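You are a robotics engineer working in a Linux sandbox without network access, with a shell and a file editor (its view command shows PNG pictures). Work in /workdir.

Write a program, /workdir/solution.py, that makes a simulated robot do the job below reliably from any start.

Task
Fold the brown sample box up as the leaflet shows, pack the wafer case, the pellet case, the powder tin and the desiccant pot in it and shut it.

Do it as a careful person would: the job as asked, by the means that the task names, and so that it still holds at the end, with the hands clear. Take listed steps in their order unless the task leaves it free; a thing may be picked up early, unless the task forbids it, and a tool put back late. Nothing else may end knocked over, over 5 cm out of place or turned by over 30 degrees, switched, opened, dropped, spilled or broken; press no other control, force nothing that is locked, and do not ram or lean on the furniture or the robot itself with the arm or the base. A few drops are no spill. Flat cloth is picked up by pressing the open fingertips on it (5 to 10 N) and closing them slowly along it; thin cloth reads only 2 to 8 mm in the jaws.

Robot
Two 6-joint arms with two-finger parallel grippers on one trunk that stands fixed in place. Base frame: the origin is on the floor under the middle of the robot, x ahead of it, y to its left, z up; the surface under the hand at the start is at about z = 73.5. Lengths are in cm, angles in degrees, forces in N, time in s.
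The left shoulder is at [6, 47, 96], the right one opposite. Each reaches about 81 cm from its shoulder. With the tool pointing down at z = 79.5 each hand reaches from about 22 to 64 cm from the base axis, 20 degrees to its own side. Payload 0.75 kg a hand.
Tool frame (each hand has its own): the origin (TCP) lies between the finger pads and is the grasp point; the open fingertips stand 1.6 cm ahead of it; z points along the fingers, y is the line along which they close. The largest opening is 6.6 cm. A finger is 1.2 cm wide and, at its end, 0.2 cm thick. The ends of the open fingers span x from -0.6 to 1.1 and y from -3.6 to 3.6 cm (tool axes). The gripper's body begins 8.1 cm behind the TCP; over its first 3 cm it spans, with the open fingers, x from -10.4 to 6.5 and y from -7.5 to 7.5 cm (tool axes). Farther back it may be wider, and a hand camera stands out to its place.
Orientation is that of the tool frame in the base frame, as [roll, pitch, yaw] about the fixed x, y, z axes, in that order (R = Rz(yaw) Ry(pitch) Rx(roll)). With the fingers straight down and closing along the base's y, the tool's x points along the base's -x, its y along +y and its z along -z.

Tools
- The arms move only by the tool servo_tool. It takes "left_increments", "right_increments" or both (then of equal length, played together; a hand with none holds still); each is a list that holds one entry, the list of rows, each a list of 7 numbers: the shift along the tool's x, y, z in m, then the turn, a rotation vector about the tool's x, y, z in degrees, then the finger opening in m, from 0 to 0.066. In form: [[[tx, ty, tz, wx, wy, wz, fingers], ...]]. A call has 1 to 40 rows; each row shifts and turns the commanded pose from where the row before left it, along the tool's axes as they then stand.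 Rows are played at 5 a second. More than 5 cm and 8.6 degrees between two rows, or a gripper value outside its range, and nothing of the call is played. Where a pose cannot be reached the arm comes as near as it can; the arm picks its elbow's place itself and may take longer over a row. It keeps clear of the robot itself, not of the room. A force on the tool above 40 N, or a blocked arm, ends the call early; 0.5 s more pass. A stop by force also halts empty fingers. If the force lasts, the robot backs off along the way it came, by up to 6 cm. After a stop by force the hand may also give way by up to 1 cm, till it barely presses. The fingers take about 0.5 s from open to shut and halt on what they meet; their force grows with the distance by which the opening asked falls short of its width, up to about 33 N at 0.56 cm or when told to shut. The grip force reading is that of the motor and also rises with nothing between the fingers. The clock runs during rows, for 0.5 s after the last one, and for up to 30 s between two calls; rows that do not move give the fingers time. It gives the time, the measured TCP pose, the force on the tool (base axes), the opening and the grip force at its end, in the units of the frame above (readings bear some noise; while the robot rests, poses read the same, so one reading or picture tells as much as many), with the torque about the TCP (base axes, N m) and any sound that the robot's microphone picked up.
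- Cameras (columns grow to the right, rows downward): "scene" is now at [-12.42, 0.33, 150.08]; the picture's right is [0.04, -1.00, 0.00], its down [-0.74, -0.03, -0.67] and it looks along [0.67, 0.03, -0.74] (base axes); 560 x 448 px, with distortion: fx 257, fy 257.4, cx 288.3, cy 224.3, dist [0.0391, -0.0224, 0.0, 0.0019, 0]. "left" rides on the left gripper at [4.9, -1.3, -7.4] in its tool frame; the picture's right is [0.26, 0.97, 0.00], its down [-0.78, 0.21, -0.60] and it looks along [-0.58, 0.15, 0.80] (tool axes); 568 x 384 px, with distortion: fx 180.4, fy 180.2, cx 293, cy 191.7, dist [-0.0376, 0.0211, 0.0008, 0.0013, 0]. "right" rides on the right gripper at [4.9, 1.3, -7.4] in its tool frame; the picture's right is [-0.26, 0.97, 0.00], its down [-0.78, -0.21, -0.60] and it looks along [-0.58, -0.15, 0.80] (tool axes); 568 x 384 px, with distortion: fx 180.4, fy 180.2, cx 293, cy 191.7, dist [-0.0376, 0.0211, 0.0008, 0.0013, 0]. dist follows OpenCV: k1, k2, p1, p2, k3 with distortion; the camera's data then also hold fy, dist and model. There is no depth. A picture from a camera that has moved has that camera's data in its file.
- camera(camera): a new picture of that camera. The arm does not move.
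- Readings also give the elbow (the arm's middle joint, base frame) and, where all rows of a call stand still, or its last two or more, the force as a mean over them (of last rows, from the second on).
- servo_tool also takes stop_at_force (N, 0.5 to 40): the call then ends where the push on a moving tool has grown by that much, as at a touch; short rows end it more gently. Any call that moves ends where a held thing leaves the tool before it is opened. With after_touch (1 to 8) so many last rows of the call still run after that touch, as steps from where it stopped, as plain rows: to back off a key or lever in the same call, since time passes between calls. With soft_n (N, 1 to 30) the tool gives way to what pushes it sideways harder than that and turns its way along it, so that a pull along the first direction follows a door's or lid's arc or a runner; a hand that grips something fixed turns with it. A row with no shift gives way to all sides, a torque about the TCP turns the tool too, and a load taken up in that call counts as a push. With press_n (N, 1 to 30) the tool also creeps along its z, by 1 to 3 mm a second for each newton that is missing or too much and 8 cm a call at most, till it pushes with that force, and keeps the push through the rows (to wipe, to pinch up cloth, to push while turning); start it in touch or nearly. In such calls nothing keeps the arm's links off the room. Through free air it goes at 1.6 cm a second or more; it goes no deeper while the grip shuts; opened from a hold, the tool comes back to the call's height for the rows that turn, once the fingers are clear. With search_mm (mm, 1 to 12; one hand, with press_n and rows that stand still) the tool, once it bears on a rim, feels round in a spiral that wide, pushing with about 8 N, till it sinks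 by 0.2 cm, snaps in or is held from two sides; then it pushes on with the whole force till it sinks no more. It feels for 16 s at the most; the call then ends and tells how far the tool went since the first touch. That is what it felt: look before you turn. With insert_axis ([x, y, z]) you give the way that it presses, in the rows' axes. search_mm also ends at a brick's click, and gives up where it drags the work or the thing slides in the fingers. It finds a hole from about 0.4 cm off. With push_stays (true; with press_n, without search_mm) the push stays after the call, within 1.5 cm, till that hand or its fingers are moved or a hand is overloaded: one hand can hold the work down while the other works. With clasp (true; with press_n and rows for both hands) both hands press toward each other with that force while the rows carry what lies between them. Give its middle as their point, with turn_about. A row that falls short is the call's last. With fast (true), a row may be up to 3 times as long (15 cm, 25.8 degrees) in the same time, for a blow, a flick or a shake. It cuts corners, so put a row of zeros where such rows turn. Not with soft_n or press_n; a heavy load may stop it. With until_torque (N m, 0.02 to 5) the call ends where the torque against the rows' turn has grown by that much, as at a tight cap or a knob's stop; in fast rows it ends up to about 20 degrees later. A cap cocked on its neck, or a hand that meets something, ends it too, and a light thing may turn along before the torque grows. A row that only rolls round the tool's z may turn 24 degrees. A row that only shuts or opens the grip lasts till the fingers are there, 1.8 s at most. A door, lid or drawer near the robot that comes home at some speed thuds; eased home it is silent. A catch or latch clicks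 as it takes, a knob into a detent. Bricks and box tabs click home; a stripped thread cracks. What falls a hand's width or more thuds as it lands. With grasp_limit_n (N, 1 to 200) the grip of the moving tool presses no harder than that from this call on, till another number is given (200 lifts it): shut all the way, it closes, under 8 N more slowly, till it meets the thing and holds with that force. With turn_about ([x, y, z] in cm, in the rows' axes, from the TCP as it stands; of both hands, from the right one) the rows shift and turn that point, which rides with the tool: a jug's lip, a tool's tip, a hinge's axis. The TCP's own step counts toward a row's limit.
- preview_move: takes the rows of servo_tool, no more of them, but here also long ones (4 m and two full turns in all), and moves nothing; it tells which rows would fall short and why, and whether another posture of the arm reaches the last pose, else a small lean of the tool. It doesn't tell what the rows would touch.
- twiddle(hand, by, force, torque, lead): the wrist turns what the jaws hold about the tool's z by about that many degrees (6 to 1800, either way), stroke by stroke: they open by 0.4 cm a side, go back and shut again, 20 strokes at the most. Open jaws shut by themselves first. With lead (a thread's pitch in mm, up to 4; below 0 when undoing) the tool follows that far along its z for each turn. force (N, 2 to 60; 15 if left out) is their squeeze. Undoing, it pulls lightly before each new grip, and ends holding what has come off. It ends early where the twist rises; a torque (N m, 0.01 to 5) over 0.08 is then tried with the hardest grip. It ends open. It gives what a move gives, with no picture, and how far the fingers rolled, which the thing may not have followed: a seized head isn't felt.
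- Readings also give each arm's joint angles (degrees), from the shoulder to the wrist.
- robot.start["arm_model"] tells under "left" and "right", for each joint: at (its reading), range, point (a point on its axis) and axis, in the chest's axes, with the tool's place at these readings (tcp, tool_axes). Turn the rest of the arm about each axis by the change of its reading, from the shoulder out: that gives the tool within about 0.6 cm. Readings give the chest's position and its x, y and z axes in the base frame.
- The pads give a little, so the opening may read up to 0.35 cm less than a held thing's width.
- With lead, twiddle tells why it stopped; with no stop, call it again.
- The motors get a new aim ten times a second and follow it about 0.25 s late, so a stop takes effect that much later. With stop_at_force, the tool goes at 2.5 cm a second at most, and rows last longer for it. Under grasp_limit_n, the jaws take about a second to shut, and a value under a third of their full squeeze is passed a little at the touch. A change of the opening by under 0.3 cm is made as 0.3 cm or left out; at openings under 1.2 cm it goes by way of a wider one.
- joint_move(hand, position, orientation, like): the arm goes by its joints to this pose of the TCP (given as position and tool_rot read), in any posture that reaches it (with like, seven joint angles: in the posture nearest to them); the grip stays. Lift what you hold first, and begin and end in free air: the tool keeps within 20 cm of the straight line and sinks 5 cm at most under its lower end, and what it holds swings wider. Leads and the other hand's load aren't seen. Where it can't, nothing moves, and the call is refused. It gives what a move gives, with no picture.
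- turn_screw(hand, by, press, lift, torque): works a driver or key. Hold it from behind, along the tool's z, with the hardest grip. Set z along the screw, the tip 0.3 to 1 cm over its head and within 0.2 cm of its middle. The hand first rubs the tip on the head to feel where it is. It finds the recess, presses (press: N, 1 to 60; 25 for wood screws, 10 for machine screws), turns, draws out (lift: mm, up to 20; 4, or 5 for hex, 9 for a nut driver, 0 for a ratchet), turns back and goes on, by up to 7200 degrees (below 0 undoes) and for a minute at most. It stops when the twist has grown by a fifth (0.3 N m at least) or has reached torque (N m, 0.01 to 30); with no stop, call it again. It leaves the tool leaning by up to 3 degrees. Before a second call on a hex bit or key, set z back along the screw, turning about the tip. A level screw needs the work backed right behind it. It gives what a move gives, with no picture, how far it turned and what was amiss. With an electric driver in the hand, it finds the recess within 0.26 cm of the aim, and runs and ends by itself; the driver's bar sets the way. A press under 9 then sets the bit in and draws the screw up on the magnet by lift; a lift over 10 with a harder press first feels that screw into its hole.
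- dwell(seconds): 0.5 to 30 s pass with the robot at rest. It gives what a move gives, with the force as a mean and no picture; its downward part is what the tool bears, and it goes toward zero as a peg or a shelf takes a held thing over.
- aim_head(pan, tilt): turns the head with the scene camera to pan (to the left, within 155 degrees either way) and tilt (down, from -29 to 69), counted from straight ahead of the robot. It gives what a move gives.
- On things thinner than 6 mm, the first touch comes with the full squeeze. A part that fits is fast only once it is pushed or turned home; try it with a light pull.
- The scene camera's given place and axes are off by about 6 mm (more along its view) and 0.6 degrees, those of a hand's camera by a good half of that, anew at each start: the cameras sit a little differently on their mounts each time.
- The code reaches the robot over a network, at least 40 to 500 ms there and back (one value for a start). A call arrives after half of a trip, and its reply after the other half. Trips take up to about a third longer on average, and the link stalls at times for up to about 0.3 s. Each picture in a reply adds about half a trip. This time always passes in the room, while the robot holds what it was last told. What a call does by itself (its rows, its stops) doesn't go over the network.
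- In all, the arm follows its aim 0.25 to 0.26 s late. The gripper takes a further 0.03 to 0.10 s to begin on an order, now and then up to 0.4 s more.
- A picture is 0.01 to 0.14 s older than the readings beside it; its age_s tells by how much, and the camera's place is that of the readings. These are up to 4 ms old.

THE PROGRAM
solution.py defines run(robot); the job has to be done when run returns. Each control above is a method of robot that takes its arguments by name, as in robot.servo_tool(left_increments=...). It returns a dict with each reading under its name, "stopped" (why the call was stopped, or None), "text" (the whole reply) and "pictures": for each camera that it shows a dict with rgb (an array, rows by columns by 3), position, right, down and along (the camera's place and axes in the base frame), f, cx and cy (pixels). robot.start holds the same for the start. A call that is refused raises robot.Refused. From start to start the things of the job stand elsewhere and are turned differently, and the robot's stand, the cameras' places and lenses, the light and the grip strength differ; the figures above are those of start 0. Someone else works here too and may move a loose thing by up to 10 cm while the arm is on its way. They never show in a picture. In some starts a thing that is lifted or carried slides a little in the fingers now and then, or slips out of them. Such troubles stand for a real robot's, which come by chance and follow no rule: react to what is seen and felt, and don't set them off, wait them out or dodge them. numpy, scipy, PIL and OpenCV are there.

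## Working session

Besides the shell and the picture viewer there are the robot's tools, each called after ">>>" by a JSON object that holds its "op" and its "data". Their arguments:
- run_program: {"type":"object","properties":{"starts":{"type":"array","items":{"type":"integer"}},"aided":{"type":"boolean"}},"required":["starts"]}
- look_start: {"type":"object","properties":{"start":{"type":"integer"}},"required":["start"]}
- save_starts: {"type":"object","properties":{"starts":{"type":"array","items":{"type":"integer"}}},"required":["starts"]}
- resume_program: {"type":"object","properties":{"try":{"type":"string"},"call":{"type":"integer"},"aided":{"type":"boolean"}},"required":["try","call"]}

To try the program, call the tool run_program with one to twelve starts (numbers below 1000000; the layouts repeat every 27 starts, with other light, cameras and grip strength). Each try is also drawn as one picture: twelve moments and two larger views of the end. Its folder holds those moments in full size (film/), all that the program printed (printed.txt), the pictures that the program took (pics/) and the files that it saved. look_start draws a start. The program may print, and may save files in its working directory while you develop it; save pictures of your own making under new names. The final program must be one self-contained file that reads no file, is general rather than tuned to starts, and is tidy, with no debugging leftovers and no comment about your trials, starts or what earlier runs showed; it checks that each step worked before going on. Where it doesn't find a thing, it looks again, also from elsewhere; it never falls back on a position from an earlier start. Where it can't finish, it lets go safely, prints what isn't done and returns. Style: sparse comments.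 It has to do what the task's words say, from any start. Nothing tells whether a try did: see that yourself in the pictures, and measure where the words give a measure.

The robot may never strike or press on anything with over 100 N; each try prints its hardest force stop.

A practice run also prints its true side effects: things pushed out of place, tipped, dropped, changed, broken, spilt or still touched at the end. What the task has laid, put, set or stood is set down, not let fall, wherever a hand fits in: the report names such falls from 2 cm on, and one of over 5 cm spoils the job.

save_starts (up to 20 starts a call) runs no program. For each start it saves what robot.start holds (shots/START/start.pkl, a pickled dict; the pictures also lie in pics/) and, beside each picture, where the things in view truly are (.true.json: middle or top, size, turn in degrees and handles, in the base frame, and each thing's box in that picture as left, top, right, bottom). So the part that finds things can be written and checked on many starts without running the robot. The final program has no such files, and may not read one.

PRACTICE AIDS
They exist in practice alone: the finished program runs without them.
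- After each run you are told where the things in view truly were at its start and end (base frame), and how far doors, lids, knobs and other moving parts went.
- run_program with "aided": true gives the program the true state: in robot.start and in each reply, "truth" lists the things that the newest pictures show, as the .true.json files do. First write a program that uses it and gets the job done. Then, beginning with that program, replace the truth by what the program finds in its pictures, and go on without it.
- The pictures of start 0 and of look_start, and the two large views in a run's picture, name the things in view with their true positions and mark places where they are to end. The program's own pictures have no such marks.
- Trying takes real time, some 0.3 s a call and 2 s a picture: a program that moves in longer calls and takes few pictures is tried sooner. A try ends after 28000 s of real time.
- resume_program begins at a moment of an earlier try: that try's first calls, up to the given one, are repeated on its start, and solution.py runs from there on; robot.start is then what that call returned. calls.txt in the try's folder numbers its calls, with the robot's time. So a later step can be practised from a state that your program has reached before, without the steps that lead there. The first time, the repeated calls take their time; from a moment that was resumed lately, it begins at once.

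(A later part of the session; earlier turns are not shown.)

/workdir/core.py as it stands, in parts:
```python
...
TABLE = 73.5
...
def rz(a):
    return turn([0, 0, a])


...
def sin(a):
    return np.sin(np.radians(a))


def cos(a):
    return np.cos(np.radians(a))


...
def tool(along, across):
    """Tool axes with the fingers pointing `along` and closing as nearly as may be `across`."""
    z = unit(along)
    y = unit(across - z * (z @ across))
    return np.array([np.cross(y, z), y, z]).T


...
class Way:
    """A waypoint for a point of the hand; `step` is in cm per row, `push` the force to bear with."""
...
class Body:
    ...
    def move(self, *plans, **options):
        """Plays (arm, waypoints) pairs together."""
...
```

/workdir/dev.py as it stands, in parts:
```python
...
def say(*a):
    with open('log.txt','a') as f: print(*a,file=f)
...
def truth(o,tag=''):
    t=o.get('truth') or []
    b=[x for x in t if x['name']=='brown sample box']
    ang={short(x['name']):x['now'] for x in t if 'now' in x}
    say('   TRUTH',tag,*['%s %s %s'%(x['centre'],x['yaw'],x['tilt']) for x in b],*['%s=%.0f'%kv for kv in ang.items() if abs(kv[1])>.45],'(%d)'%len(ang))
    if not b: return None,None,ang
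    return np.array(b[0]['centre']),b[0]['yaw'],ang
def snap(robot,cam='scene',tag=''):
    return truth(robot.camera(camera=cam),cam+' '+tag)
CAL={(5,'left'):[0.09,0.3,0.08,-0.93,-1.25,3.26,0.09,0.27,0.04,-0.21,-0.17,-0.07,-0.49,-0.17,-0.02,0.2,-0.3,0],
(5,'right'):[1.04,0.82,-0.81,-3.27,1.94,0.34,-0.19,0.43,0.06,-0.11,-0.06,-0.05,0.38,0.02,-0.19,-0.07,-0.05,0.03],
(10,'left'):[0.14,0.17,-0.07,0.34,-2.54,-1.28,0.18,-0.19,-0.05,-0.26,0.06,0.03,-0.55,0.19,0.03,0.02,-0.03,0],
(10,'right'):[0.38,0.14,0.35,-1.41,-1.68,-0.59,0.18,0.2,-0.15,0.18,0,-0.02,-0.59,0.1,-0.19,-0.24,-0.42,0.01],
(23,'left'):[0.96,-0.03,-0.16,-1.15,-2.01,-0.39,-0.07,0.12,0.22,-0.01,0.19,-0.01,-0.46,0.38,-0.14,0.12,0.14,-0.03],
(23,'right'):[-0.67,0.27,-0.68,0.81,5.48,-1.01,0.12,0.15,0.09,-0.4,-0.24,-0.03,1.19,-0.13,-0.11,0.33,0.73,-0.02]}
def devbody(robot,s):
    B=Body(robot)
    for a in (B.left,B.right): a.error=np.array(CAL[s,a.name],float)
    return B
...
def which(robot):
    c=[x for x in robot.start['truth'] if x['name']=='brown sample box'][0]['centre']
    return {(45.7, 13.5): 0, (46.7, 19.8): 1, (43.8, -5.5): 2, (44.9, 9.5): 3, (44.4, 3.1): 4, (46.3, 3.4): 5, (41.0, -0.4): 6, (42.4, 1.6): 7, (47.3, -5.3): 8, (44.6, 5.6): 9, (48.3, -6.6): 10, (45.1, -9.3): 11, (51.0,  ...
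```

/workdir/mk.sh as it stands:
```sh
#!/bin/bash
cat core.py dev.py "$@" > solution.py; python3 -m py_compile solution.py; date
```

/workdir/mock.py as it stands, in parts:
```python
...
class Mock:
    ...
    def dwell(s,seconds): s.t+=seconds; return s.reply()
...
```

```bash
cd /workdir && for s in 23 5 10; do cut -c1-150 runs/013_start$s/log.txt | sed 's/rot \[[^]]*\]//; s/gap.*//' | grep -v ' l aim' | tail -n +3; done
```

```text
   TRUTH scene  [45.6, -1.1, 73.6] 0.0 0 (10)
tilt 10 N 4 D 7
8.2 r aim [ 45.6  -17.05   0.57] err [-0.37 -0.38 -0.46]  push [ 0.  0. -7.] F [-0.  0.  6.] 
9.7 r aim [ 45.6  -15.65   0.17] err [-0.1  -1.73 -0.08]  push [ 0.  0. -7.] F [-15. -15.  22.] 
10.9 r aim [ 45.6  -15.65   0.17] err [ 0.09 -0.94 -0.02]  push [ 0.  4. -7.] F [ -8. -13.  18.] 
   TRUTH right pushed [45.6, -1.0, 73.6] 0.0 0 (10)
12.3 r aim [ 45.6  -15.65   0.17] err [-0.08  0.3   0.13]  push [ 0.  4. -4.] F [ 0. -7.  0.] 
13.5 r aim [ 45.6  -15.65   0.17] err [0.01 0.38 0.23]  push [0. 4. 0.] F [-1. -8. -2.] 
14.6 r aim [ 45.6  -15.65   0.37] err [0.01 0.31 0.1 ]  push [0. 4. 0.] F [ 0. -8. -3.] 
15.6 r aim [ 45.6  -15.65   0.57] err [ 0.    0.31 -0.06]  push [0. 4. 0.] F [ 2. -5. -5.] 
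16.8 r aim [ 45.6  -15.65   0.97] err [-0.    0.33 -0.21]  push [0. 4. 0.] F [ 3. -4. -6.] 
   TRUTH right lifted [45.6, -0.8, 73.6] 1.0 0 walltop=0 frontwall=2 (10)
18.1 r aim [ 45.6  -17.85   4.57] err [-0.13  0.02 -0.32]  push [0. 0. 0.] F [ 6.  4. -4.] 
   TRUTH scene  [45.6, -0.8, 73.6] 1.0 0 innerwall=1 walltop=1 (10)
tilt 30 N 4 D 7
20.9 r aim [ 45.89 -17.14   1.65] err [-0.36 -0.19 -0.4 ]  push [ 0.  0. -7.] F [ 0.  2. 10.] 
22.3 r aim [ 45.86 -15.74   1.31] err [-0.09 -1.45 -0.07]  push [ 0.  0. -7.] F [-18. -16.  27.] 
23.5 r aim [ 45.86 -15.74   1.31] err [ 0.14 -0.89  0.03]  push [-0.  4. -7.] F [-5. -8.  5.] 
   TRUTH right pushed [45.6, -0.8, 73.6] 1.0 0 innerwall=1 walltop=1 (10)
25.0 r aim [ 45.86 -15.74   1.31] err [-0.46  0.43  0.15]  push [-0.  4. -4.] F [-1. -6.  0.] 
26.2 r aim [ 45.86 -15.74   1.31] err [-0.17  0.46  0.38]  push [-0.  4.  0.] F [-3. -8. -2.] 
27.3 r aim [ 45.86 -15.74   1.51] err [-0.1   0.51  0.24]  push [-0.  4.  0.] F [ 4. -3. -3.] 
28.3 r aim [ 45.86 -15.74   1.71] err [-0.14  0.51  0.04]  push [-0.  4.  0.] F [ 3. -3. -5.] 
29.5 r aim [ 45.86 -15.74   2.11] err [-0.23  0.58 -0.05]  push [-0.  4.  0.] F [ 5. -2. -5.] 
   TRUTH right lifted [45.7, -0.6, 73.6] 1.0 0 innerwall=2 walltop=2 frontwall=4 (10)
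30.7 r aim [ 45.9  -17.94   5.65] err [-0.28  0.05 -0.24]  push [0. 0. 0.] F [ 6.  3. -4.] 
   TRUTH scene  [45.7, -0.6, 73.6] 1.0 0 innerwall=1 walltop=1 (10)
   TRUTH scene  [46.4, 3.3, 73.6] 3.0 0 (10)
tilt 3 N 8 D 9
8.1 r aim [ 47.23 -12.58   0.17] err [-0.26 -0.05 -0.41]  push [ 0.  0. -9.] F [-1. -1. 10.] 
9.5 r aim [ 47.16 -11.18  -0.18] err [ 0.12 -1.22 -0.09]  push [ 0.  0. -9.] F [-14. -15.  18.] 
10.7 r aim [ 47.16 -11.18  -0.18] err [0.1  0.1  0.15]  push [-0.  8. -9.] F [ 9. -8. 10.] 
   TRUTH right pushed [46.5, 3.5, 73.6] 3.0 0 walltop=1 (10)
12.0 r aim [ 47.16 -11.18  -0.18] err [0.08 0.25 0.17]  push [-0.  8. -4.] F [  0. -15.  -1.] 
13.2 r aim [ 47.16 -11.18  -0.18] err [0.28 0.42 0.46]  push [-0.  8.  0.] F [  2. -15.  -1.] 
14.2 r aim [ 47.16 -11.18   0.02] err [0.25 0.44 0.31]  push [-0.  8.  0.] F [ -1. -17.  -2.] 
15.2 r aim [ 47.16 -11.18   0.22] err [0.25 0.44 0.11]  push [-0.  8.  0.] F [  4. -12.  -4.] 
16.4 r aim [ 47.16 -11.18   0.62] err [ 0.2   0.45 -0.28]  push [-0.  8.  0.] F [11. -6. -6.] 
   TRUTH right lifted [46.6, 3.8, 73.6] 4.0 0 walltop=0 frontwall=2 (10)
17.5 r aim [ 47.27 -13.38   4.17] err [-0.12 -0.02 -0.3 ]  push [0. 0. 0.] F [10.  6. -4.] 
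   TRUTH scene  [46.6, 3.8, 73.6] 4.0 0 innerwall=1 walltop=1 (10)
tilt 20 N 8 D 9
20.2 r aim [ 47.72 -12.26   1.13] err [-0.4  -0.2  -0.45]  push [ 0.  0. -9.] F [ 1.  3. 11.] 
21.6 r aim [ 47.63 -10.86   0.78] err [-0.14 -1.41 -0.18]  push [ 0.  0. -9.] F [-16. -14.  22.] 
22.8 r aim [ 47.63 -10.86   0.78] err [-0.2   0.07  0.11]  push [-1.  8. -9.] F [ -4. -17.  10.] 
   TRUTH right pushed [46.6, 3.8, 73.6] 4.0 0 innerwall=1 walltop=1 (10)
24.1 r aim [ 47.63 -10.86   0.78] err [0.08 0.18 0.23]  push [-1.  8. -4.] F [  2. -13.   1.] 
25.3 r aim [ 47.63 -10.86   0.78] err [0.47 0.27 0.56]  push [-1.  8.  0.] F [ -1. -16.  -1.] 
26.3 r aim [ 47.63 -10.86   0.98] err [0.52 0.33 0.42]  push [-1.  8.  0.] F [  1. -15.  -2.] 
27.3 r aim [ 47.63 -10.86   1.18] err [0.47 0.35 0.23]  push [-1.  8.  0.] F [11. -8. -4.] 
28.5 r aim [ 47.63 -10.86   1.58] err [0.45 0.39 0.2 ]  push [-1.  8.  0.] F [  6. -12.  -5.] 
   TRUTH right lifted [46.8, 4.1, 73.6] 5.0 0 innerwall=2 walltop=3 frontwall=3 (10)
29.6 r aim [ 47.78 -13.06   5.13] err [-0.36  0.06 -0.37]  push [0. 0. 0.] F [ 9.  4. -5.] 
   TRUTH scene  [46.8, 4.1, 73.6] 5.0 0 innerwall=1 walltop=0 (10)
   TRUTH scene  [48.3, -6.7, 73.6] 1.0 0 (10)
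tilt 42 N 8 D 16
10.0 r aim [ 48.59 -23.45   2.21] err [-0.44 -0.11 -0.37]  push [  0.   0. -16.] F [ 7.  9. 25.] 
11.7 r aim [ 48.57 -22.05   2.04] err [-0.37 -1.39 -0.24]  push [  0.   0. -16.] F [-12.  -4.  34.] 
13.1 r aim [ 48.57 -22.05   2.04] err [-0.16 -1.37 -0.03]  push [ -0.   8. -16.] F [-10. -19.  30.] 
   TRUTH right pushed [48.3, -6.6, 73.6] 1.0 0 (10)
15.1 r aim [ 48.57 -22.05   2.04] err [-0.22  0.27  0.11]  push [-0.  8. -8.] F [ -2. -10.   2.] 
16.5 r aim [ 48.57 -22.05   2.04] err [0.68 0.52 0.89]  push [-0.  8.  0.] F [ -0. -12.  -1.] 
17.9 r aim [ 48.57 -22.05   2.24] err [0.69 0.54 0.71]  push [-0.  8.  0.] F [  5. -10.  -3.] 
19.2 r aim [ 48.57 -22.05   2.44] err [0.64 0.56 0.6 ]  push [-0.  8.  0.] F [ 3. -8. -4.] 
20.6 r aim [ 48.57 -22.05   2.84] err [0.66 0.57 0.52]  push [-0.  8.  0.] F [ 8. -8. -5.] 
   TRUTH right lifted [48.6, -6.0, 73.6] 3.0 0 innerwall=4 walltop=4 frontwall=2 (10)
22.4 r aim [ 48.61 -24.24   6.21] err [-0.03 -0.13 -0.32]  push [0. 0. 0.] F [ 8.  2. -4.] 
   TRUTH scene  [48.6, -6.0, 73.6] 3.0 0 innerwall=1 walltop=1 (10)
tilt 15 N 2 D 6
25.9 r aim [ 49.44 -21.99   0.85] err [-0.33 -0.16 -0.28]  push [ 0.  0. -6.] F [-1.  0. 12.] 
27.6 r aim [ 49.36 -20.59   0.65] err [-0.06 -1.39 -0.04]  push [ 0.  0. -6.] F [-18. -11.  19.] 
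29.0 r aim [ 49.36 -20.59   0.65] err [ 0.06 -1.37 -0.03]  push [-0.  2. -6.] F [-12. -12.  19.] 
   TRUTH right pushed [48.6, -6.0, 73.6] 3.0 0 innerwall=1 walltop=1 (10)
31.0 r aim [ 49.36 -20.59   0.65] err [-0.04  0.02  0.13]  push [-0.  2. -3.] F [-2. -5. -0.] 
32.4 r aim [ 49.36 -20.59   0.65] err [0.05 0.03 0.19]  push [-0.  2.  0.] F [-6. -7. -0.] 
33.7 r aim [ 49.36 -20.59   0.85] err [0.11 0.05 0.05]  push [-0.  2.  0.] F [-2. -6. -3.] 
35.0 r aim [ 49.36 -20.59   1.05] err [ 0.07  0.04 -0.15]  push [-0.  2.  0.] F [ 0. -4. -3.] 
36.6 r aim [ 49.36 -20.59   1.45] err [ 0.1   0.03 -0.26]  push [-0.  2.  0.] F [ 2. -2. -5.] 
   TRUTH right lifted [48.6, -6.0, 73.6] 4.0 0 innerwall=1 walltop=1 frontwall=2 (10)
38.4 r aim [ 49.48 -22.79   4.85] err [-0.01  0.05 -0.31]  push [0. 0. 0.] F [10.  4. -5.] 
   TRUTH scene  [48.6, -6.0, 73.6] 4.0 0 innerwall=1 walltop=1 (10)
```

```bash
cd /workdir
cat > exp8.py <<'EOF'
def main(robot):
    s=which(robot); B=devbody(robot,s); L,R=B.left,B.right
    c,yaw,_=truth(robot.start)
    def P(u,v,h): return np.r_[c[:2],TABLE]+rz(yaw)@[u,v,h]
    def V(*a): return rz(yaw)@a
    RL=tool(V(0,-.75,-1),V(1,0,0))
    RR=tool(V(.15,.55,-1),V(-1,0,0))
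    B.move((L,[Way(P(0,5.5,8),RL,6.6),Way(P(0,5.5,1.5))]),(R,[Way(P(-10,-5,8),RR,6.6)]))
    B.move((L,[Way(P(0,5.5,.35),step=.5),Way(push=[0,0,-14],rows=4)]))
    c,yaw,_=snap(robot)
    k=dict(point=(0,3.3,1.6)); v=-4; N=3; D=6; Ln=4.85
    def A(a,r): return P(-8.1-r*cos(a),v,r*sin(a))
    B.move((R,[Way(P(-13.7,v,2),**k),Way(P(-13.7,v,0.1),step=.7,**k),Way(push=[0,0,-D],rows=2,**k),Way(P(-12.95,v,0),push=V(N,0,-D),rows=3,**k),Way(push=V(N,0,0),rows=4,**k)]))
    snap(robot,'right','pushed')
    B.move((R,[Way(A(a,Ln),push=V(N*cos(a),0,-N*sin(a)*.5),step=.4,**k) for a in (5,10,20,30)]))
    snap(robot,'right','30')
    B.move((R,[Way(A(a,r),push=V(n*cos(a),0,0),step=.6,**k) for a,r,n in ((40,4.7,3),(50,4.2,1.5),(60,3.6,0))]))
    snap(robot,'right','60')
    for top in {23:(90,120,150),5:(105,135,165),10:(75,140,140)}[s]:
        B.move((R,[Way(A(a,3.5),step=.9,**k) for a in np.linspace(60,top,6)]))
        snap(robot,'right','top %d'%top)
        B.move((R,[Way(A(a,3.5),step=1.5,**k) for a in np.linspace(top,15 if top<100 else 35,6)]))
        snap(robot,'right','released')
    robot.dwell(seconds=10); snap(robot,'right','10s')
    B.move((R,[Way(P(-12,v,9),**k)]))
    snap(robot,'left')
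    robot.dwell(seconds=20); snap(robot,'scene','30s')
EOF
./mk.sh exp8.py; for s in 23 5 10; do python3 mock.py $s; done; rm /tmp/m/log.*
```

```text
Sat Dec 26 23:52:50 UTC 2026
END 61.199999999999996 27
END 62.99999999999999 27
END 62.199999999999996 27
```

>>> {"op": "run_program", "data": {"starts": [23,5,10], "aided": true}}

```text
start 23: the program ran to its end; ended at 61 s after 27 calls; force stops 0; side effects: courier box is still touched; picture: runs/014_start23/film.png
truly, at the start (base frame, cm): brown sample box middle [45.5, -1.0, 73.6], turned 0.0 degrees; wafer case middle [44.1, 40.0, 74.4], turned 31.0 degrees; brown sample box inside top [45.5, -0.8, 73.8], turned 0.0 degrees; pellet case middle [54.7, 34.2, 74.4], turned 41.0 degrees; powder tin middle [68.0, -25.0, 74.5], turned -76.0 degrees; desiccant pot middle [51.2, -26.5, 74.5], turned 132.0 degrees; brown sample box left front ear middle [35.0, -11.3, 73.6], turned to -0.0 degrees (shut 90.0, open 0.0); brown sample box left side middle [35.0, -1.1, 73.6], turned to -0.0 degrees (shut 90.0, open 0.0); brown sample box left lid wing middle [35.9, 18.9, 73.6], turned to 0.0 degrees (shut 90.0, open 0.0); brown sample box front wall middle [45.6, -11.1, 73.6], turned to -0.0 degrees (shut 90.0, open 0.0); brown sample box wall top middle [45.6, -13.8, 73.6], turned to -0.0 degrees (shut 90.0, open 0.0); brown sample box lid middle [45.4, 18.6, 73.6], turned to 0.0 degrees (shut 90.0, open 0.0); brown sample box inner wall middle [45.6, -16.5, 73.6], turned to 0.0 degrees (shut 90.0, open 0.0); brown sample box left back ear middle [34.9, 9.0, 73.6], turned to 0.0 degrees (shut 90.0, open 0.0); brown sample box lid flap middle [45.4, 27.7, 73.6], turned to 0.0 degrees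 (shut 90.0, open 0.0); brown sample box back wall middle [45.5, 9.1, 73.6], turned to -0.0 degrees (shut 90.0, open 0.0)
truly, at the end (base frame, cm): brown sample box middle [45.7, -0.9, 73.6], turned 1.0 degrees; wafer case middle [44.1, 40.0, 74.4], turned 31.0 degrees; brown sample box inside top [45.7, -0.7, 73.8], turned 1.0 degrees; pellet case middle [54.7, 34.2, 74.4], turned 41.0 degrees; powder tin middle [68.0, -25.0, 74.5], turned -76.0 degrees; desiccant pot middle [51.2, -26.5, 74.5], turned 132.0 degrees; brown sample box back wall middle [45.5, 9.2, 73.6], turned to 0.2 degrees (shut 90.0, open 0.0); brown sample box right back ear middle [56.1, 9.3, 73.7], turned to 0.1 degrees (shut 90.0, open 0.0); brown sample box left back ear middle [35.0, 8.9, 73.7], turned to 0.2 degrees (shut 90.0, open 0.0); brown sample box left front ear middle [35.3, -11.3, 73.7], turned to -0.0 degrees (shut 90.0, open 0.0); brown sample box left side middle [35.1, -1.1, 73.7], turned to 1.1 degrees (shut 90.0, open 0.0); brown sample box right side middle [56.2, -0.7, 73.7], turned to 0.1 degrees (shut 90.0, open 0.0); brown sample box lid middle [45.4, 18.7, 73.7], turned to -0.2 degrees (shut 90.0, open 0.0); brown sample box front wall middle [45.8, -11.0, 73.7], turned to -0.0 degrees (shut 90.0, open 0.0); brown sample box wall top middle [45.9, -13.7, 73.7], turned to -0.0 degrees (shut 90.0, open 0.0); brown sample box right lid wing middle [54.9, 19.2, 73.7], turned to -0.0 degrees (shut 90.0, open 0.0)
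truly, parts that move: brown sample box left front ear turns from 90 (shut) to 0 (open) degrees: -0 at the start, -0 to -0 on the way, -0 at the end; brown sample box left side turns from 90 (shut) to 0 (open) degrees: -0 at the start, -0 to 1.4 on the way, 1.1 at the end; brown sample box left lid wing turns from 90 (shut) to 0 (open) degrees: 0 at the start, 0 to 0 on the way, 0 at the end; brown sample box front wall turns from 90 (shut) to 0 (open) degrees: -0 at the start, -0 to -0 on the way, -0 at the end; brown sample box wall top turns from 90 (shut) to 0 (open) degrees: -0 at the start, -0 to -0 on the way, -0 at the end; brown sample box lid turns from 90 (shut) to 0 (open) degrees: 0 at the start, -0.2 to 0 on the way, -0.2 at the end; brown sample box inner wall turns from 90 (shut) to 0 (open) degrees: 0 at the start, 0 to 0 on the way, -0 at the end; brown sample box left back ear turns from 90 (shut) to 0 (open) degrees: 0 at the start, 0 to 0.2 on the way, 0.2 at the end

start 5: the program ran to its end; ended at 62 s after 27 calls; force stops 0; side effects: courier box is still touched; picture: runs/014_start5/film.png
truly, at the start (base frame, cm): brown sample box middle [46.3, 3.4, 73.6], turned 3.0 degrees; wafer case middle [40.8, 45.2, 74.4], turned -163.0 degrees; brown sample box inside top [46.3, 3.6, 73.8], turned 3.0 degrees; pellet case middle [55.6, 37.8, 74.4], turned 36.0 degrees; powder tin middle [46.0, -20.0, 74.5], turned -151.0 degrees; desiccant pot middle [34.8, -15.5, 74.5], turned 0.0 degrees; brown sample box left front ear middle [36.3, -7.3, 73.6], turned to -0.0 degrees (shut 90.0, open 0.0); brown sample box left side middle [35.8, 2.9, 73.6], turned to -0.0 degrees (shut 90.0, open 0.0); brown sample box front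 wall middle [46.8, -6.7, 73.6], turned to -0.0 degrees (shut 90.0, open 0.0); brown sample box wall top middle [46.9, -9.4, 73.6], turned to -0.0 degrees (shut 90.0, open 0.0); brown sample box inner wall middle [47.0, -12.1, 73.6], turned to 0.0 degrees (shut 90.0, open 0.0); brown sample box left back ear middle [35.4, 12.9, 73.6], turned to 0.0 degrees (shut 90.0, open 0.0); brown sample box back wall middle [45.9, 13.5, 73.6], turned to -0.0 degrees (shut 90.0, open 0.0); brown sample box right front ear middle [57.3, -6.4, 73.6], turned to -0.0 degrees (shut 90.0, open 0.0); brown sample box left lid wing middle [35.9, 22.9, 73.6], turned to 0.0 degrees (shut 90.0, open 0.0); brown sample box right side middle [56.9, 3.9, 73.6], turned to -0.0 degrees (shut 90.0, open 0.0)
truly, at the end (base frame, cm): brown sample box middle [46.6, 3.4, 73.6], turned 3.0 degrees; wafer case middle [40.8, 45.2, 74.4], turned -163.0 degrees; brown sample box inside top [46.5, 3.6, 73.8], turned 3.0 degrees; pellet case middle [55.6, 37.8, 74.4], turned 36.0 degrees; powder tin middle [46.0, -20.0, 74.5], turned -151.0 degrees; desiccant pot middle [34.8, -15.5, 74.5], turned 0.0 degrees; brown sample box back wall middle [46.0, 13.5, 73.6], turned to 0.2 degrees (shut 90.0, open 0.0); brown sample box left back ear middle [35.4, 12.8, 73.7], turned to 0.2 degrees (shut 90.0, open 0.0); brown sample box right back ear middle [56.5, 14.1, 73.7], turned to 0.2 degrees (shut 90.0, open 0.0); brown sample box left front ear middle [36.6, -7.4, 73.7], turned to -0.0 degrees (shut 90.0, open 0.0); brown sample box left side middle [36.0, 2.8, 73.7], turned to 1.4 degrees (shut 90.0, open 0.0); brown sample box right side middle [57.1, 4.1, 73.7], turned to 0.1 degrees (shut 90.0, open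 0.0); brown sample box lid middle [45.4, 23.0, 73.7], turned to -0.2 degrees (shut 90.0, open 0.0); brown sample box front wall middle [47.2, -6.6, 73.7], turned to -0.0 degrees (shut 90.0, open 0.0); brown sample box wall top middle [47.3, -9.3, 73.7], turned to -0.0 degrees (shut 90.0, open 0.0); brown sample box left lid wing middle [35.9, 22.8, 73.7], turned to 0.0 degrees (shut 90.0, open 0.0)
truly, parts that move: brown sample box left front ear turns from 90 (shut) to 0 (open) degrees: -0 at the start, -0 to -0 on the way, -0 at the end; brown sample box left side turns from 90 (shut) to 0 (open) degrees: -0 at the start, -0 to 1.5 on the way, 1.4 at the end; brown sample box front wall turns from 90 (shut) to 0 (open) degrees: -0 at the start, -0 to -0 on the way, -0 at the end; brown sample box wall top turns from 90 (shut) to 0 (open) degrees: -0 at the start, -0 to -0 on the way, -0 at the end; brown sample box inner wall turns from 90 (shut) to 0 (open) degrees: 0 at the start, 0 to 0 on the way, -0 at the end; brown sample box left back ear turns from 90 (shut) to 0 (open) degrees: 0 at the start, 0 to 0.2 on the way, 0.2 at the end; brown sample box back wall turns from 90 (shut) to 0 (open) degrees: -0 at the start, -0 to 0.2 on the way, 0.2 at the end; brown sample box right front ear turns from 90 (shut) to 0 (open) degrees: -0 at the start, -0 to -0 on the way, -0 at the end

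start 10: the program ran to its end; ended at 69 s after 27 calls; force stops 0; side effects: courier box is still touched; picture: runs/014_start10/film.png
truly, at the start (base frame, cm): brown sample box middle [48.3, -6.6, 73.6], turned 1.0 degrees; wafer case middle [42.9, 32.0, 74.4], turned -160.0 degrees; brown sample box inside top [48.3, -6.5, 73.8], turned 1.0 degrees; pellet case middle [57.0, 41.1, 74.4], turned -23.0 degrees; powder tin middle [52.6, -29.8, 74.5], turned -125.0 degrees; desiccant pot middle [44.6, -43.2, 74.5], turned -157.0 degrees; brown sample box left side middle [37.7, -6.9, 73.6], turned to -0.0 degrees (shut 90.0, open 0.0); brown sample box left front ear middle [38.0, -17.1, 73.6], turned to -0.0 degrees (shut 90.0, open 0.0); brown sample box left lid wing middle [38.3, 13.1, 73.6], turned to 0.0 degrees (shut 90.0, open 0.0); brown sample box left back ear middle [37.5, 3.1, 73.6], turned to 0.0 degrees (shut 90.0, open 0.0); brown sample box front wall middle [48.5, -16.7, 73.6], turned to -0.0 degrees (shut 90.0, open 0.0); brown sample box lid middle [47.8, 13.0, 73.6], turned to 0.0 degrees (shut 90.0, open 0.0); brown sample box wall top middle [48.6, -19.5, 73.6], turned to -0.0 degrees (shut 90.0, open 0.0); brown sample box back wall middle [48.1, 3.4, 73.6], turned to -0.0 degrees (shut 90.0, open 0.0); brown sample box inner wall middle [48.7, -22.2, 73.6], turned to 0.0 degrees (shut 90.0, open 0.0); brown sample box lid flap middle [47.6, 22.1, 73.6], turned to 0.0 degrees (shut 90.0, open 0.0)
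truly, at the end (base frame, cm): brown sample box middle [48.5, -6.3, 73.6], turned 3.0 degrees; wafer case middle [42.9, 32.0, 74.4], turned -160.0 degrees; brown sample box inside top [48.5, -6.1, 73.8], turned 3.0 degrees; powder tin middle [52.6, -29.8, 74.5], turned -125.0 degrees; desiccant pot middle [44.6, -43.2, 74.5], turned -157.0 degrees; brown sample box back wall middle [48.0, 3.8, 73.7], turned to 0.2 degrees (shut 90.0, open 0.0); brown sample box left back ear middle [37.5, 3.2, 73.7], turned to 0.2 degrees (shut 90.0, open 0.0); brown sample box right back ear middle [58.5, 4.2, 73.7], turned to 0.2 degrees (shut 90.0, open 0.0); brown sample box left side middle [37.9, -6.8, 73.7], turned to 0.5 degrees (shut 90.0, open 0.0); brown sample box left front ear middle [38.4, -17.1, 73.7], turned to -0.0 degrees (shut 90.0, open 0.0); brown sample box right side middle [59.0, -5.8, 73.7], turned to 0.1 degrees (shut 90.0, open 0.0); brown sample box lid middle [47.5, 13.3, 73.7], turned to -0.2 degrees (shut 90.0, open 0.0); brown sample box front wall middle [49.0, -16.4, 73.7], turned to 0.1 degrees (shut 90.0, open 0.0); brown sample box wall top middle [49.1, -19.1, 73.7], turned to -0.0 degrees (shut 90.0, open 0.0); brown sample box left lid wing middle [38.0, 13.1, 73.7], turned to 0.0 degrees (shut 90.0, open 0.0); brown sample box right lid wing middle [57.0, 14.1, 73.7], turned to -0.0 degrees (shut 90.0, open 0.0)
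truly, parts that move: brown sample box left side turns from 90 (shut) to 0 (open) degrees: -0 at the start, -0 to 0.5 on the way, 0.5 at the end; brown sample box left front ear turns from 90 (shut) to 0 (open) degrees: -0 at the start, -0 to -0 on the way, -0 at the end; brown sample box left lid wing turns from 90 (shut) to 0 (open) degrees: 0 at the start, 0 to 0 on the way, 0 at the end; brown sample box left back ear turns from 90 (shut) to 0 (open) degrees: 0 at the start, 0 to 0.2 on the way, 0.2 at the end; brown sample box front wall turns from 90 (shut) to 0 (open) degrees: -0 at the start, -0 to 0.1 on the way, 0.1 at the end; brown sample box lid turns from 90 (shut) to 0 (open) degrees: 0 at the start, -0.2 to 0 on the way, -0.2 at the end; brown sample box wall top turns from 90 (shut) to 0 (open) degrees: -0 at the start, -0 to -0 on the way, -0 at the end; brown sample box back wall turns from 90 (shut) to 0 (open) degrees: -0 at the start, -0 to 0.3 on the way, 0.2 at the end
```

```bash
cd /workdir && cat > lg.sh <<'EOF'
#!/bin/bash
cat runs/$1/log.txt | sed 's/rot \[[^]]*\]//; s/  */ /g' | cut -c1-${2:-130}
EOF
chmod +x lg.sh; for s in 23 5 10; do ./lg.sh 014_start$s | sed -n 5,11p; done; python3 - <<'EOF'
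import cv2,glob,numpy as np
rows=[]
for s in (23,5,10):
    fs=sorted(glob.glob(f'/workdir/runs/014_start{s}/pics/*right.png'))[1:3]
    rows.append(np.vstack([cv2.rotate(cv2.imread(f),cv2.ROTATE_180) for f in fs]))
cv2.imwrite('/workdir/v/a.jpg',np.hstack(rows))
EOF
```

```text
 TRUTH scene [45.6, -1.1, 73.6] 0.0 0 (10)
9.2 r aim [35.92 -5.31 0.38] err [-0.08 -0.1 -0.08] push [3. 0. 0.] F [-5. -2. -3.] gap 6.6 0.1 
 TRUTH right pushed [45.7, -1.0, 73.6] 1.0 0 Lside=1 (10)
12.2 r aim [36.57 -5.31 2.8 ] err [ 0.89 -0.54 -0.07] push [ 3. 0. -1.] F [ 1. 2. -4.] gap 6.6 0.0 
 TRUTH right 30 [45.7, -1.0, 73.6] 1.0 0 Lside=1 (10)
14.2 r aim [38.97 -5.31 3.49] err [-0.13 -0. 0.11] push [0. 0. 0.] F [-5. -5. 2.] gap 6.6 0.0 
 TRUTH right 60 [45.7, -1.0, 73.6] 1.0 0 Lside=1 (10)
 TRUTH scene [46.5, 3.3, 73.6] 3.0 0 (10)
9.1 r aim [37.06 -1.41 0.38] err [ 0.09 -0.16 0.27] push [3. 0. 0.] F [-10. -8. 0.] gap 6.6 0.0 
 TRUTH right pushed [46.6, 3.4, 73.6] 3.0 0 Lside=1 (10)
12.0 r aim [37.7 -1.37 2.8 ] err [ 1.05 -0.71 -0.26] push [ 3. 0. -1.] F [-0. -0. -5.] gap 6.6 0.2 
 TRUTH right 30 [46.6, 3.4, 73.6] 3.0 0 Lside=2 (10)
13.9 r aim [40.1 -1.25 3.49] err [-0.1 0.04 0.16] push [0. 0. 0.] F [-6. -6. 3.] gap 6.6 0.1 
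 TRUTH right 60 [46.6, 3.4, 73.6] 3.0 0 Lside=2 (10)
 TRUTH scene [48.4, -6.7, 73.6] 1.0 0 (10)
10.2 r aim [ 38.8 -11.08 0.38] err [0.21 0.09 0.46] push [3. 0. 0.] F [-7. -3. -1.] gap 6.6 0.1 
 TRUTH right pushed [48.5, -6.4, 73.6] 3.0 0 Lside=0 (10)
13.5 r aim [ 39.45 -11.06 2.8 ] err [ 0.77 -0.6 -0.18] push [ 3. 0. -1.] F [-1. -0. -5.] gap 6.6 0.1 
 TRUTH right 30 [48.5, -6.4, 73.6] 3.0 0 Lside=0 (10)
16.1 r aim [ 41.85 -11.02 3.49] err [-0.17 -0.01 0.01] push [0. 0. 0.] F [-6. -5. 2.] gap 6.6 0.1 
 TRUTH right 60 [48.5, -6.4, 73.6] 3.0 0 Lside=0 (10)
```

View /workdir/v/a.jpg

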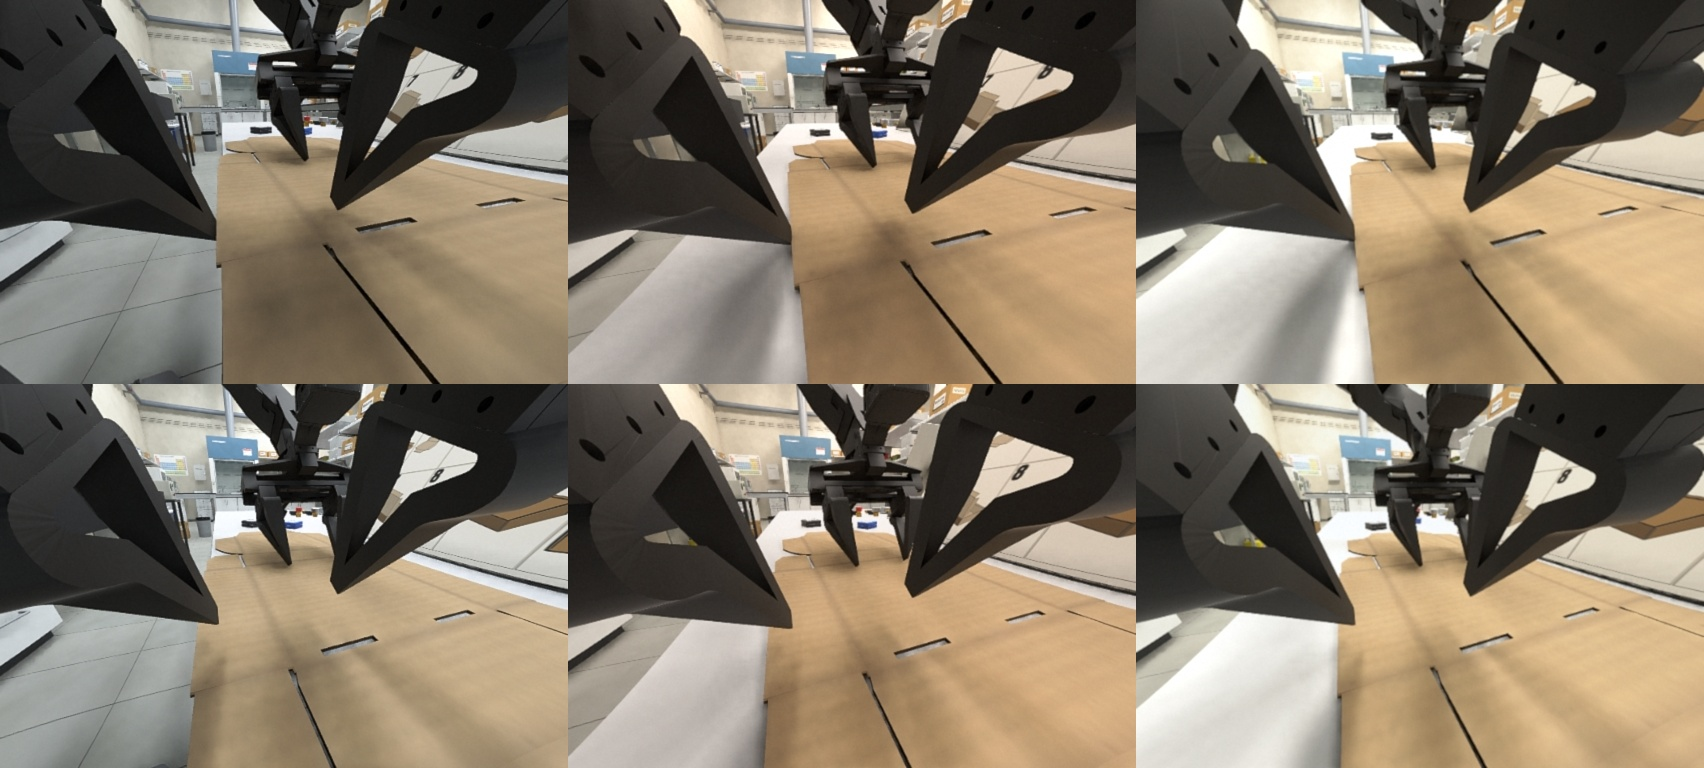

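```bash
cd /workdir && python3 - <<'EOF'
import cv2,glob,numpy as np
rows=[]
for s in (23,5,10):
    f=sorted(glob.glob(f'/workdir/runs/014_start{s}/pics/*right.png'))[1]
    im=cv2.rotate(cv2.imread(f),cv2.ROTATE_180)[200:270,180:250]; im=(255*(im/255.)**.6).astype(np.uint8)
    rows.append(cv2.resize(im,None,fx=7,fy=7,interpolation=cv2.INTER_CUBIC))
r2=[]
for s in (23,5,10):
    f=sorted(glob.glob(f'/workdir/runs/013_start{s}/pics/*right.png'))[2]
    im=cv2.rotate(cv2.imread(f),cv2.ROTATE_180)[165:235,300:370]; im=(255*(im/255.)**.6).astype(np.uint8)
    r2.append(cv2.resize(im,None,fx=7,fy=7,interpolation=cv2.INTER_CUBIC))
cv2.imwrite('/workdir/v/a.jpg',np.vstack([np.hstack(rows),np.hstack(r2)]))
EOF
```

```text
(no output)
```

View /workdir/v/a.jpg

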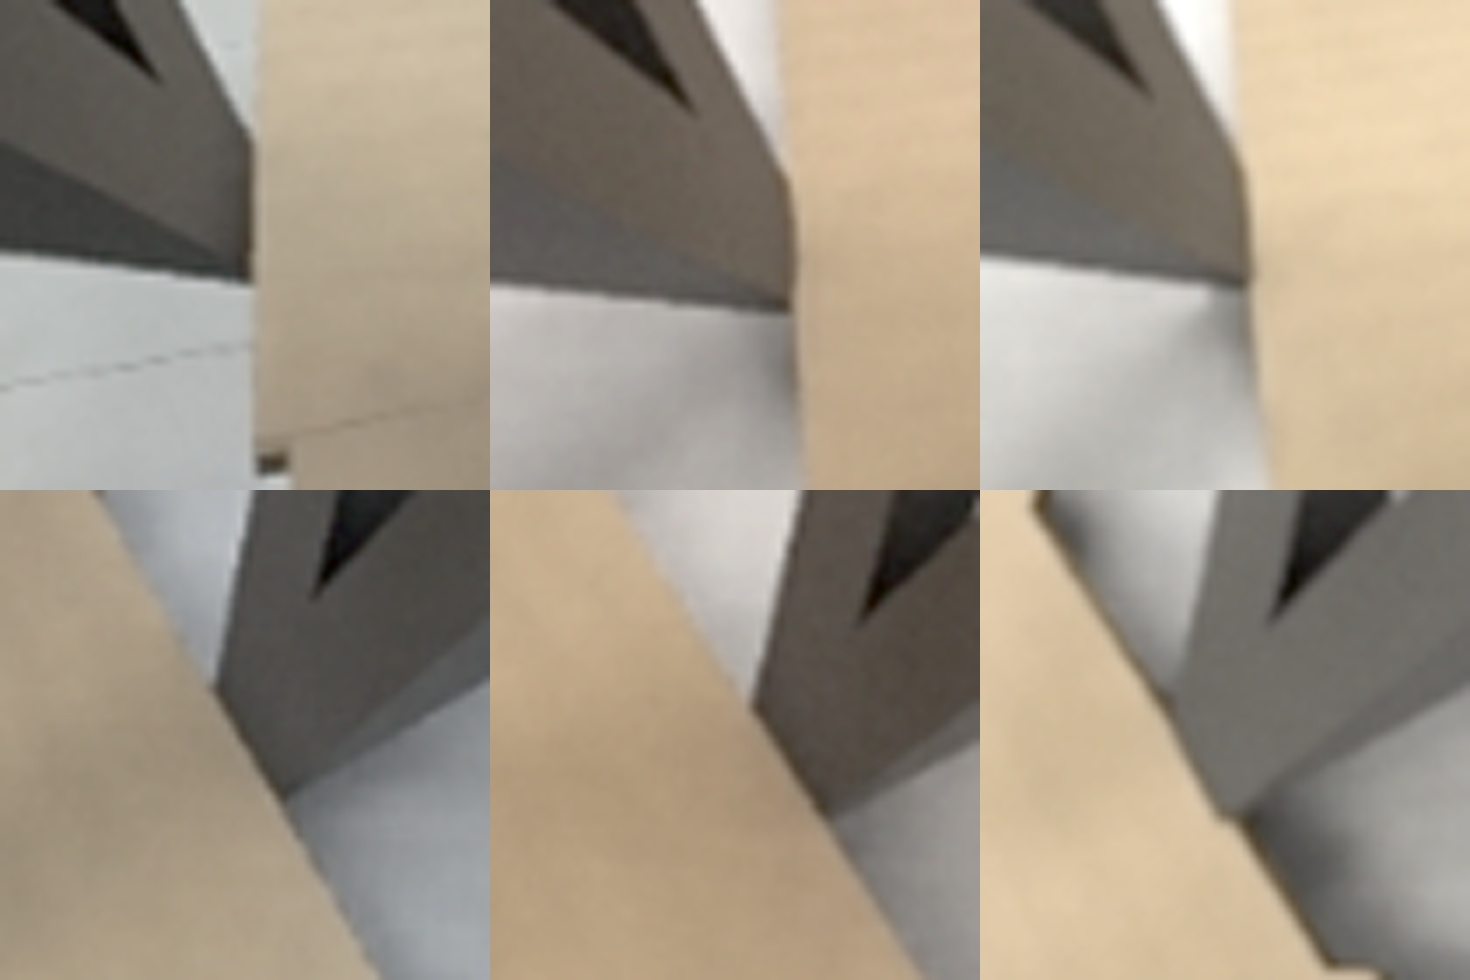

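```bash
cd /workdir && cat > exp8.py <<'EOF'
def main(robot):
    s=which(robot); B=devbody(robot,s); L,R=B.left,B.right
    c,yaw,_=truth(robot.start)
    def P(u,v,h): return np.r_[c[:2],TABLE]+rz(yaw)@[u,v,h]
    def V(*a): return rz(yaw)@a
    RL=tool(V(0,-.75,-1),V(1,0,0))
    B.move((L,[Way(P(0,5.5,8),RL,6.6),Way(P(0,5.5,1.5))]),(R,[Way(P(-10,-5,8),tool(V(.15,.55,-1),V(-1,0,0)),6.6)]))
    B.move((L,[Way(P(0,5.5,.35),step=.5),Way(push=[0,0,-18],rows=4)]))
    k=dict(point=(0,3.3,1.6)); v=-4; Ln=4.85
    def A(a,r): return P(-8.1-r*cos(a),v,r*sin(a))
    for lean,cut,N,D in ((.55,.15,4,4),(.55,.35,5,5),(.2,.3,4,4),(0,.3,6,5)):
        c,yaw,_=snap(robot,'right')
        say(lean,cut,N,D)
        RR=tool(V(cut,lean,-1),V(-1,0,0))
        B.move((R,[Way(P(-13.5,v,2),RR,**k),Way(P(-13.5,v,0.1),step=.7,**k),Way(push=[0,0,-D],rows=2,**k)]))
        B.move((R,[Way(P(-12.95,v,0),push=V(N,0,-D),rows=3,**k),Way(push=V(N,0,-D),rows=2,**k)]))
        snap(robot,'right','pushed')
        B.move((R,[Way(push=V(N,0,0),rows=2,**k)]+[Way(A(a,Ln),push=V(N*cos(a),0,-N*sin(a)*.5),step=.4,**k) for a in (5,10,20,30)]))
        if snap(robot,'right','30')[2].get('Lside',99)>15: break
        B.move((R,[Way(P(-13.5,v,3),**k)]))
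    else: return
    B.move((R,[Way(A(a,r),push=V(n*cos(a),0,0),step=.6,**k) for a,r,n in ((40,4.7,3),(50,4.2,1.5),(60,3.6,0))]))
    snap(robot,'right','60')
    for top in {5:(90,120,150),10:(105,135,165)}[s]:
        B.move((R,[Way(A(a,3.5),step=.9,**k) for a in np.linspace(60,top,6)]))
        snap(robot,'right','top %d'%top)
        B.move((R,[Way(A(a,3.5),step=1.5,**k) for a in np.linspace(top,15 if top<100 else 35,6)]))
        snap(robot,'right','released')
    robot.dwell(seconds=10); snap(robot,'right','10s')
    B.move((R,[Way(P(-12,v,9),**k)]))
    snap(robot,'left')
    robot.dwell(seconds=20); snap(robot,'scene','30s')
EOF
./mk.sh exp8.py; for s in 5 10; do python3 mock.py $s; done; rm /tmp/m/log.*
```

```text
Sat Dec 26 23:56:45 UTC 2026
END 40.20000000000001 30
END 40.20000000000001 30
```

>>> {"op": "run_program", "data": {"starts": [5,10], "aided": true}}

```text
start 5: the program ran to its end; ended at 84 s after 49 calls; force stops 0; side effects: courier box is still touched; picture: runs/015_start5/film.png
truly, at the start (base frame, cm): brown sample box middle [46.3, 3.4, 73.6], turned 3.0 degrees; wafer case middle [40.8, 45.2, 74.4], turned -163.0 degrees; brown sample box inside top [46.3, 3.6, 73.8], turned 3.0 degrees; pellet case middle [55.6, 37.8, 74.4], turned 36.0 degrees; powder tin middle [46.0, -20.0, 74.5], turned -151.0 degrees; desiccant pot middle [34.8, -15.5, 74.5], turned 0.0 degrees; brown sample box left front ear middle [36.3, -7.3, 73.6], turned to -0.0 degrees (shut 90.0, open 0.0); brown sample box left side middle [35.8, 2.9, 73.6], turned to -0.0 degrees (shut 90.0, open 0.0); brown sample box front wall middle [46.8, -6.7, 73.6], turned to -0.0 degrees (shut 90.0, open 0.0); brown sample box wall top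 middle [46.9, -9.4, 73.6], turned to -0.0 degrees (shut 90.0, open 0.0); brown sample box inner wall middle [47.0, -12.1, 73.6], turned to 0.0 degrees (shut 90.0, open 0.0); brown sample box left back ear middle [35.4, 12.9, 73.6], turned to 0.0 degrees (shut 90.0, open 0.0); brown sample box back wall middle [45.9, 13.5, 73.6], turned to -0.0 degrees (shut 90.0, open 0.0); brown sample box right front ear middle [57.3, -6.4, 73.6], turned to -0.0 degrees (shut 90.0, open 0.0); brown sample box left lid wing middle [35.9, 22.9, 73.6], turned to 0.0 degrees (shut 90.0, open 0.0); brown sample box right side middle [56.9, 3.9, 73.6], turned to -0.0 degrees (shut 90.0, open 0.0)
truly, at the end (base frame, cm): brown sample box middle [47.3, 4.2, 73.6], turned 8.0 degrees; wafer case middle [40.8, 45.2, 74.4], turned -163.0 degrees; brown sample box inside top [47.3, 4.4, 73.8], turned 8.0 degrees; pellet case middle [55.6, 37.8, 74.4], turned 36.0 degrees; powder tin middle [46.0, -20.0, 74.5], turned -151.0 degrees; desiccant pot middle [34.8, -15.5, 74.5], turned 0.0 degrees; brown sample box back wall middle [45.8, 14.2, 73.7], turned to 0.5 degrees (shut 90.0, open 0.0); brown sample box left back ear middle [35.4, 12.6, 73.9], turned to 0.2 degrees (shut 90.0, open 0.0); brown sample box right back ear middle [56.3, 15.7, 73.7], turned to 0.2 degrees (shut 90.0, open 0.0); brown sample box left side middle [36.8, 2.7, 73.9], turned to 5.6 degrees (shut 90.0, open 0.0); brown sample box right side middle [57.7, 5.8, 73.7], turned to 0.1 degrees (shut 90.0, open 0.0); brown sample box left front ear middle [38.4, -7.4, 73.9], turned to -0.0 degrees (shut 90.0, open 0.0); brown sample box lid middle [44.4, 23.6, 73.7], turned to -0.5 degrees (shut 90.0, open 0.0); brown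 sample box front wall middle [48.8, -5.7, 73.7], turned to -0.1 degrees (shut 90.0, open 0.0); brown sample box left lid wing middle [35.0, 22.5, 73.7], turned to 0.0 degrees (shut 90.0, open 0.0); brown sample box right lid wing middle [53.8, 25.3, 73.7], turned to -0.0 degrees (shut 90.0, open 0.0)
truly, parts that move: brown sample box left front ear turns from 90 (shut) to 0 (open) degrees: -0 at the start, -0 to -0 on the way, -0 at the end; brown sample box left side turns from 90 (shut) to 0 (open) degrees: -0 at the start, -0 to 22.7 on the way, 5.6 at the end; brown sample box front wall turns from 90 (shut) to 0 (open) degrees: -0 at the start, -0.1 to -0 on the way, -0.1 at the end; brown sample box wall top turns from 90 (shut) to 0 (open) degrees: -0 at the start, -0 to -0 on the way, -0 at the end; brown sample box inner wall turns from 90 (shut) to 0 (open) degrees: 0 at the start, 0 to 0 on the way, -0 at the end; brown sample box left back ear turns from 90 (shut) to 0 (open) degrees: 0 at the start, 0 to 0.3 on the way, 0.2 at the end; brown sample box back wall turns from 90 (shut) to 0 (open) degrees: -0 at the start, -0 to 0.5 on the way, 0.5 at the end; brown sample box right front ear turns from 90 (shut) to 0 (open) degrees: -0 at the start, -0 to -0 on the way, -0 at the end

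start 10: the program ran to its end; ended at 102 s after 49 calls; force stops 0; side effects: courier box is still touched; picture: runs/015_start10/film.png
truly, at the start (base frame, cm): brown sample box middle [48.3, -6.6, 73.6], turned 1.0 degrees; wafer case middle [42.9, 32.0, 74.4], turned -160.0 degrees; brown sample box inside top [48.3, -6.5, 73.8], turned 1.0 degrees; pellet case middle [57.0, 41.1, 74.4], turned -23.0 degrees; powder tin middle [52.6, -29.8, 74.5], turned -125.0 degrees; desiccant pot middle [44.6, -43.2, 74.5], turned -157.0 degrees; brown sample box left side middle [37.7, -6.9, 73.6], turned to -0.0 degrees (shut 90.0, open 0.0); brown sample box left front ear middle [38.0, -17.1, 73.6], turned to -0.0 degrees (shut 90.0, open 0.0); brown sample box left lid wing middle [38.3, 13.1, 73.6], turned to 0.0 degrees (shut 90.0, open 0.0); brown sample box left back ear middle [37.5, 3.1, 73.6], turned to 0.0 degrees (shut 90.0, open 0.0); brown sample box front wall middle [48.5, -16.7, 73.6], turned to -0.0 degrees (shut 90.0, open 0.0); brown sample box lid middle [47.8, 13.0, 73.6], turned to 0.0 degrees (shut 90.0, open 0.0); brown sample box wall top middle [48.6, -19.5, 73.6], turned to -0.0 degrees (shut 90.0, open 0.0); brown sample box back wall middle [48.1, 3.4, 73.6], turned to -0.0 degrees (shut 90.0, open 0.0); brown sample box inner wall middle [48.7, -22.2, 73.6], turned to 0.0 degrees (shut 90.0, open 0.0); brown sample box lid flap middle [47.6, 22.1, 73.6], turned to 0.0 degrees (shut 90.0, open 0.0)
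truly, at the end (base frame, cm): brown sample box middle [49.0, -5.7, 73.6], turned 7.0 degrees; wafer case middle [42.9, 32.0, 74.4], turned -160.0 degrees; brown sample box inside top [49.0, -5.5, 73.8], turned 7.0 degrees; pellet case middle [57.0, 41.1, 74.4], turned -23.0 degrees; powder tin middle [52.6, -29.8, 74.5], turned -125.0 degrees; desiccant pot middle [44.6, -43.2, 74.5], turned -157.0 degrees; brown sample box back wall middle [47.9, 4.3, 73.7], turned to 0.4 degrees (shut 90.0, open 0.0); brown sample box left back ear middle [37.4, 3.1, 73.9], turned to 0.3 degrees (shut 90.0, open 0.0); brown sample box right back ear middle [58.4, 5.5, 73.7], turned to 0.3 degrees (shut 90.0, open 0.0); brown sample box left side middle [38.6, -6.9, 73.9], turned to 5.8 degrees (shut 90.0, open 0.0); brown sample box right side middle [59.5, -4.5, 73.7], turned to 0.1 degrees (shut 90.0, open 0.0); brown sample box left front ear middle [39.8, -17.1, 73.9], turned to 0.2 degrees (shut 90.0, open 0.0); brown sample box lid middle [46.8, 13.8, 73.7], turned to -0.4 degrees (shut 90.0, open 0.0); brown sample box front wall middle [50.2, -15.7, 73.7], turned to 0.2 degrees (shut 90.0, open 0.0); brown sample box left lid wing middle [37.3, 13.0, 73.7], turned to 0.0 degrees (shut 90.0, open 0.0); brown sample box right lid wing middle [56.2, 15.2, 73.7], turned to -0.0 degrees (shut 90.0, open 0.0)
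truly, parts that move: brown sample box left side turns from 90 (shut) to 0 (open) degrees: -0 at the start, -0 to 23 on the way, 5.8 at the end; brown sample box left front ear turns from 90 (shut) to 0 (open) degrees: -0 at the start, -0 to 0.2 on the way, 0.2 at the end; brown sample box left lid wing turns from 90 (shut) to 0 (open) degrees: 0 at the start, 0 to 0 on the way, 0 at the end; brown sample box left back ear turns from 90 (shut) to 0 (open) degrees: 0 at the start, 0 to 0.4 on the way, 0.3 at the end; brown sample box front wall turns from 90 (shut) to 0 (open) degrees: -0 at the start, -0 to 0.5 on the way, 0.2 at the end; brown sample box lid turns from 90 (shut) to 0 (open) degrees: 0 at the start, -0.4 to 0 on the way, -0.4 at the end; brown sample box wall top turns from 90 (shut) to 0 (open) degrees: -0 at the start, -0 to -0 on the way, -0 at the end; brown sample box back wall turns from 90 (shut) to 0 (open) degrees: -0 at the start, -0 to 0.4 on the way, 0.4 at the end
```

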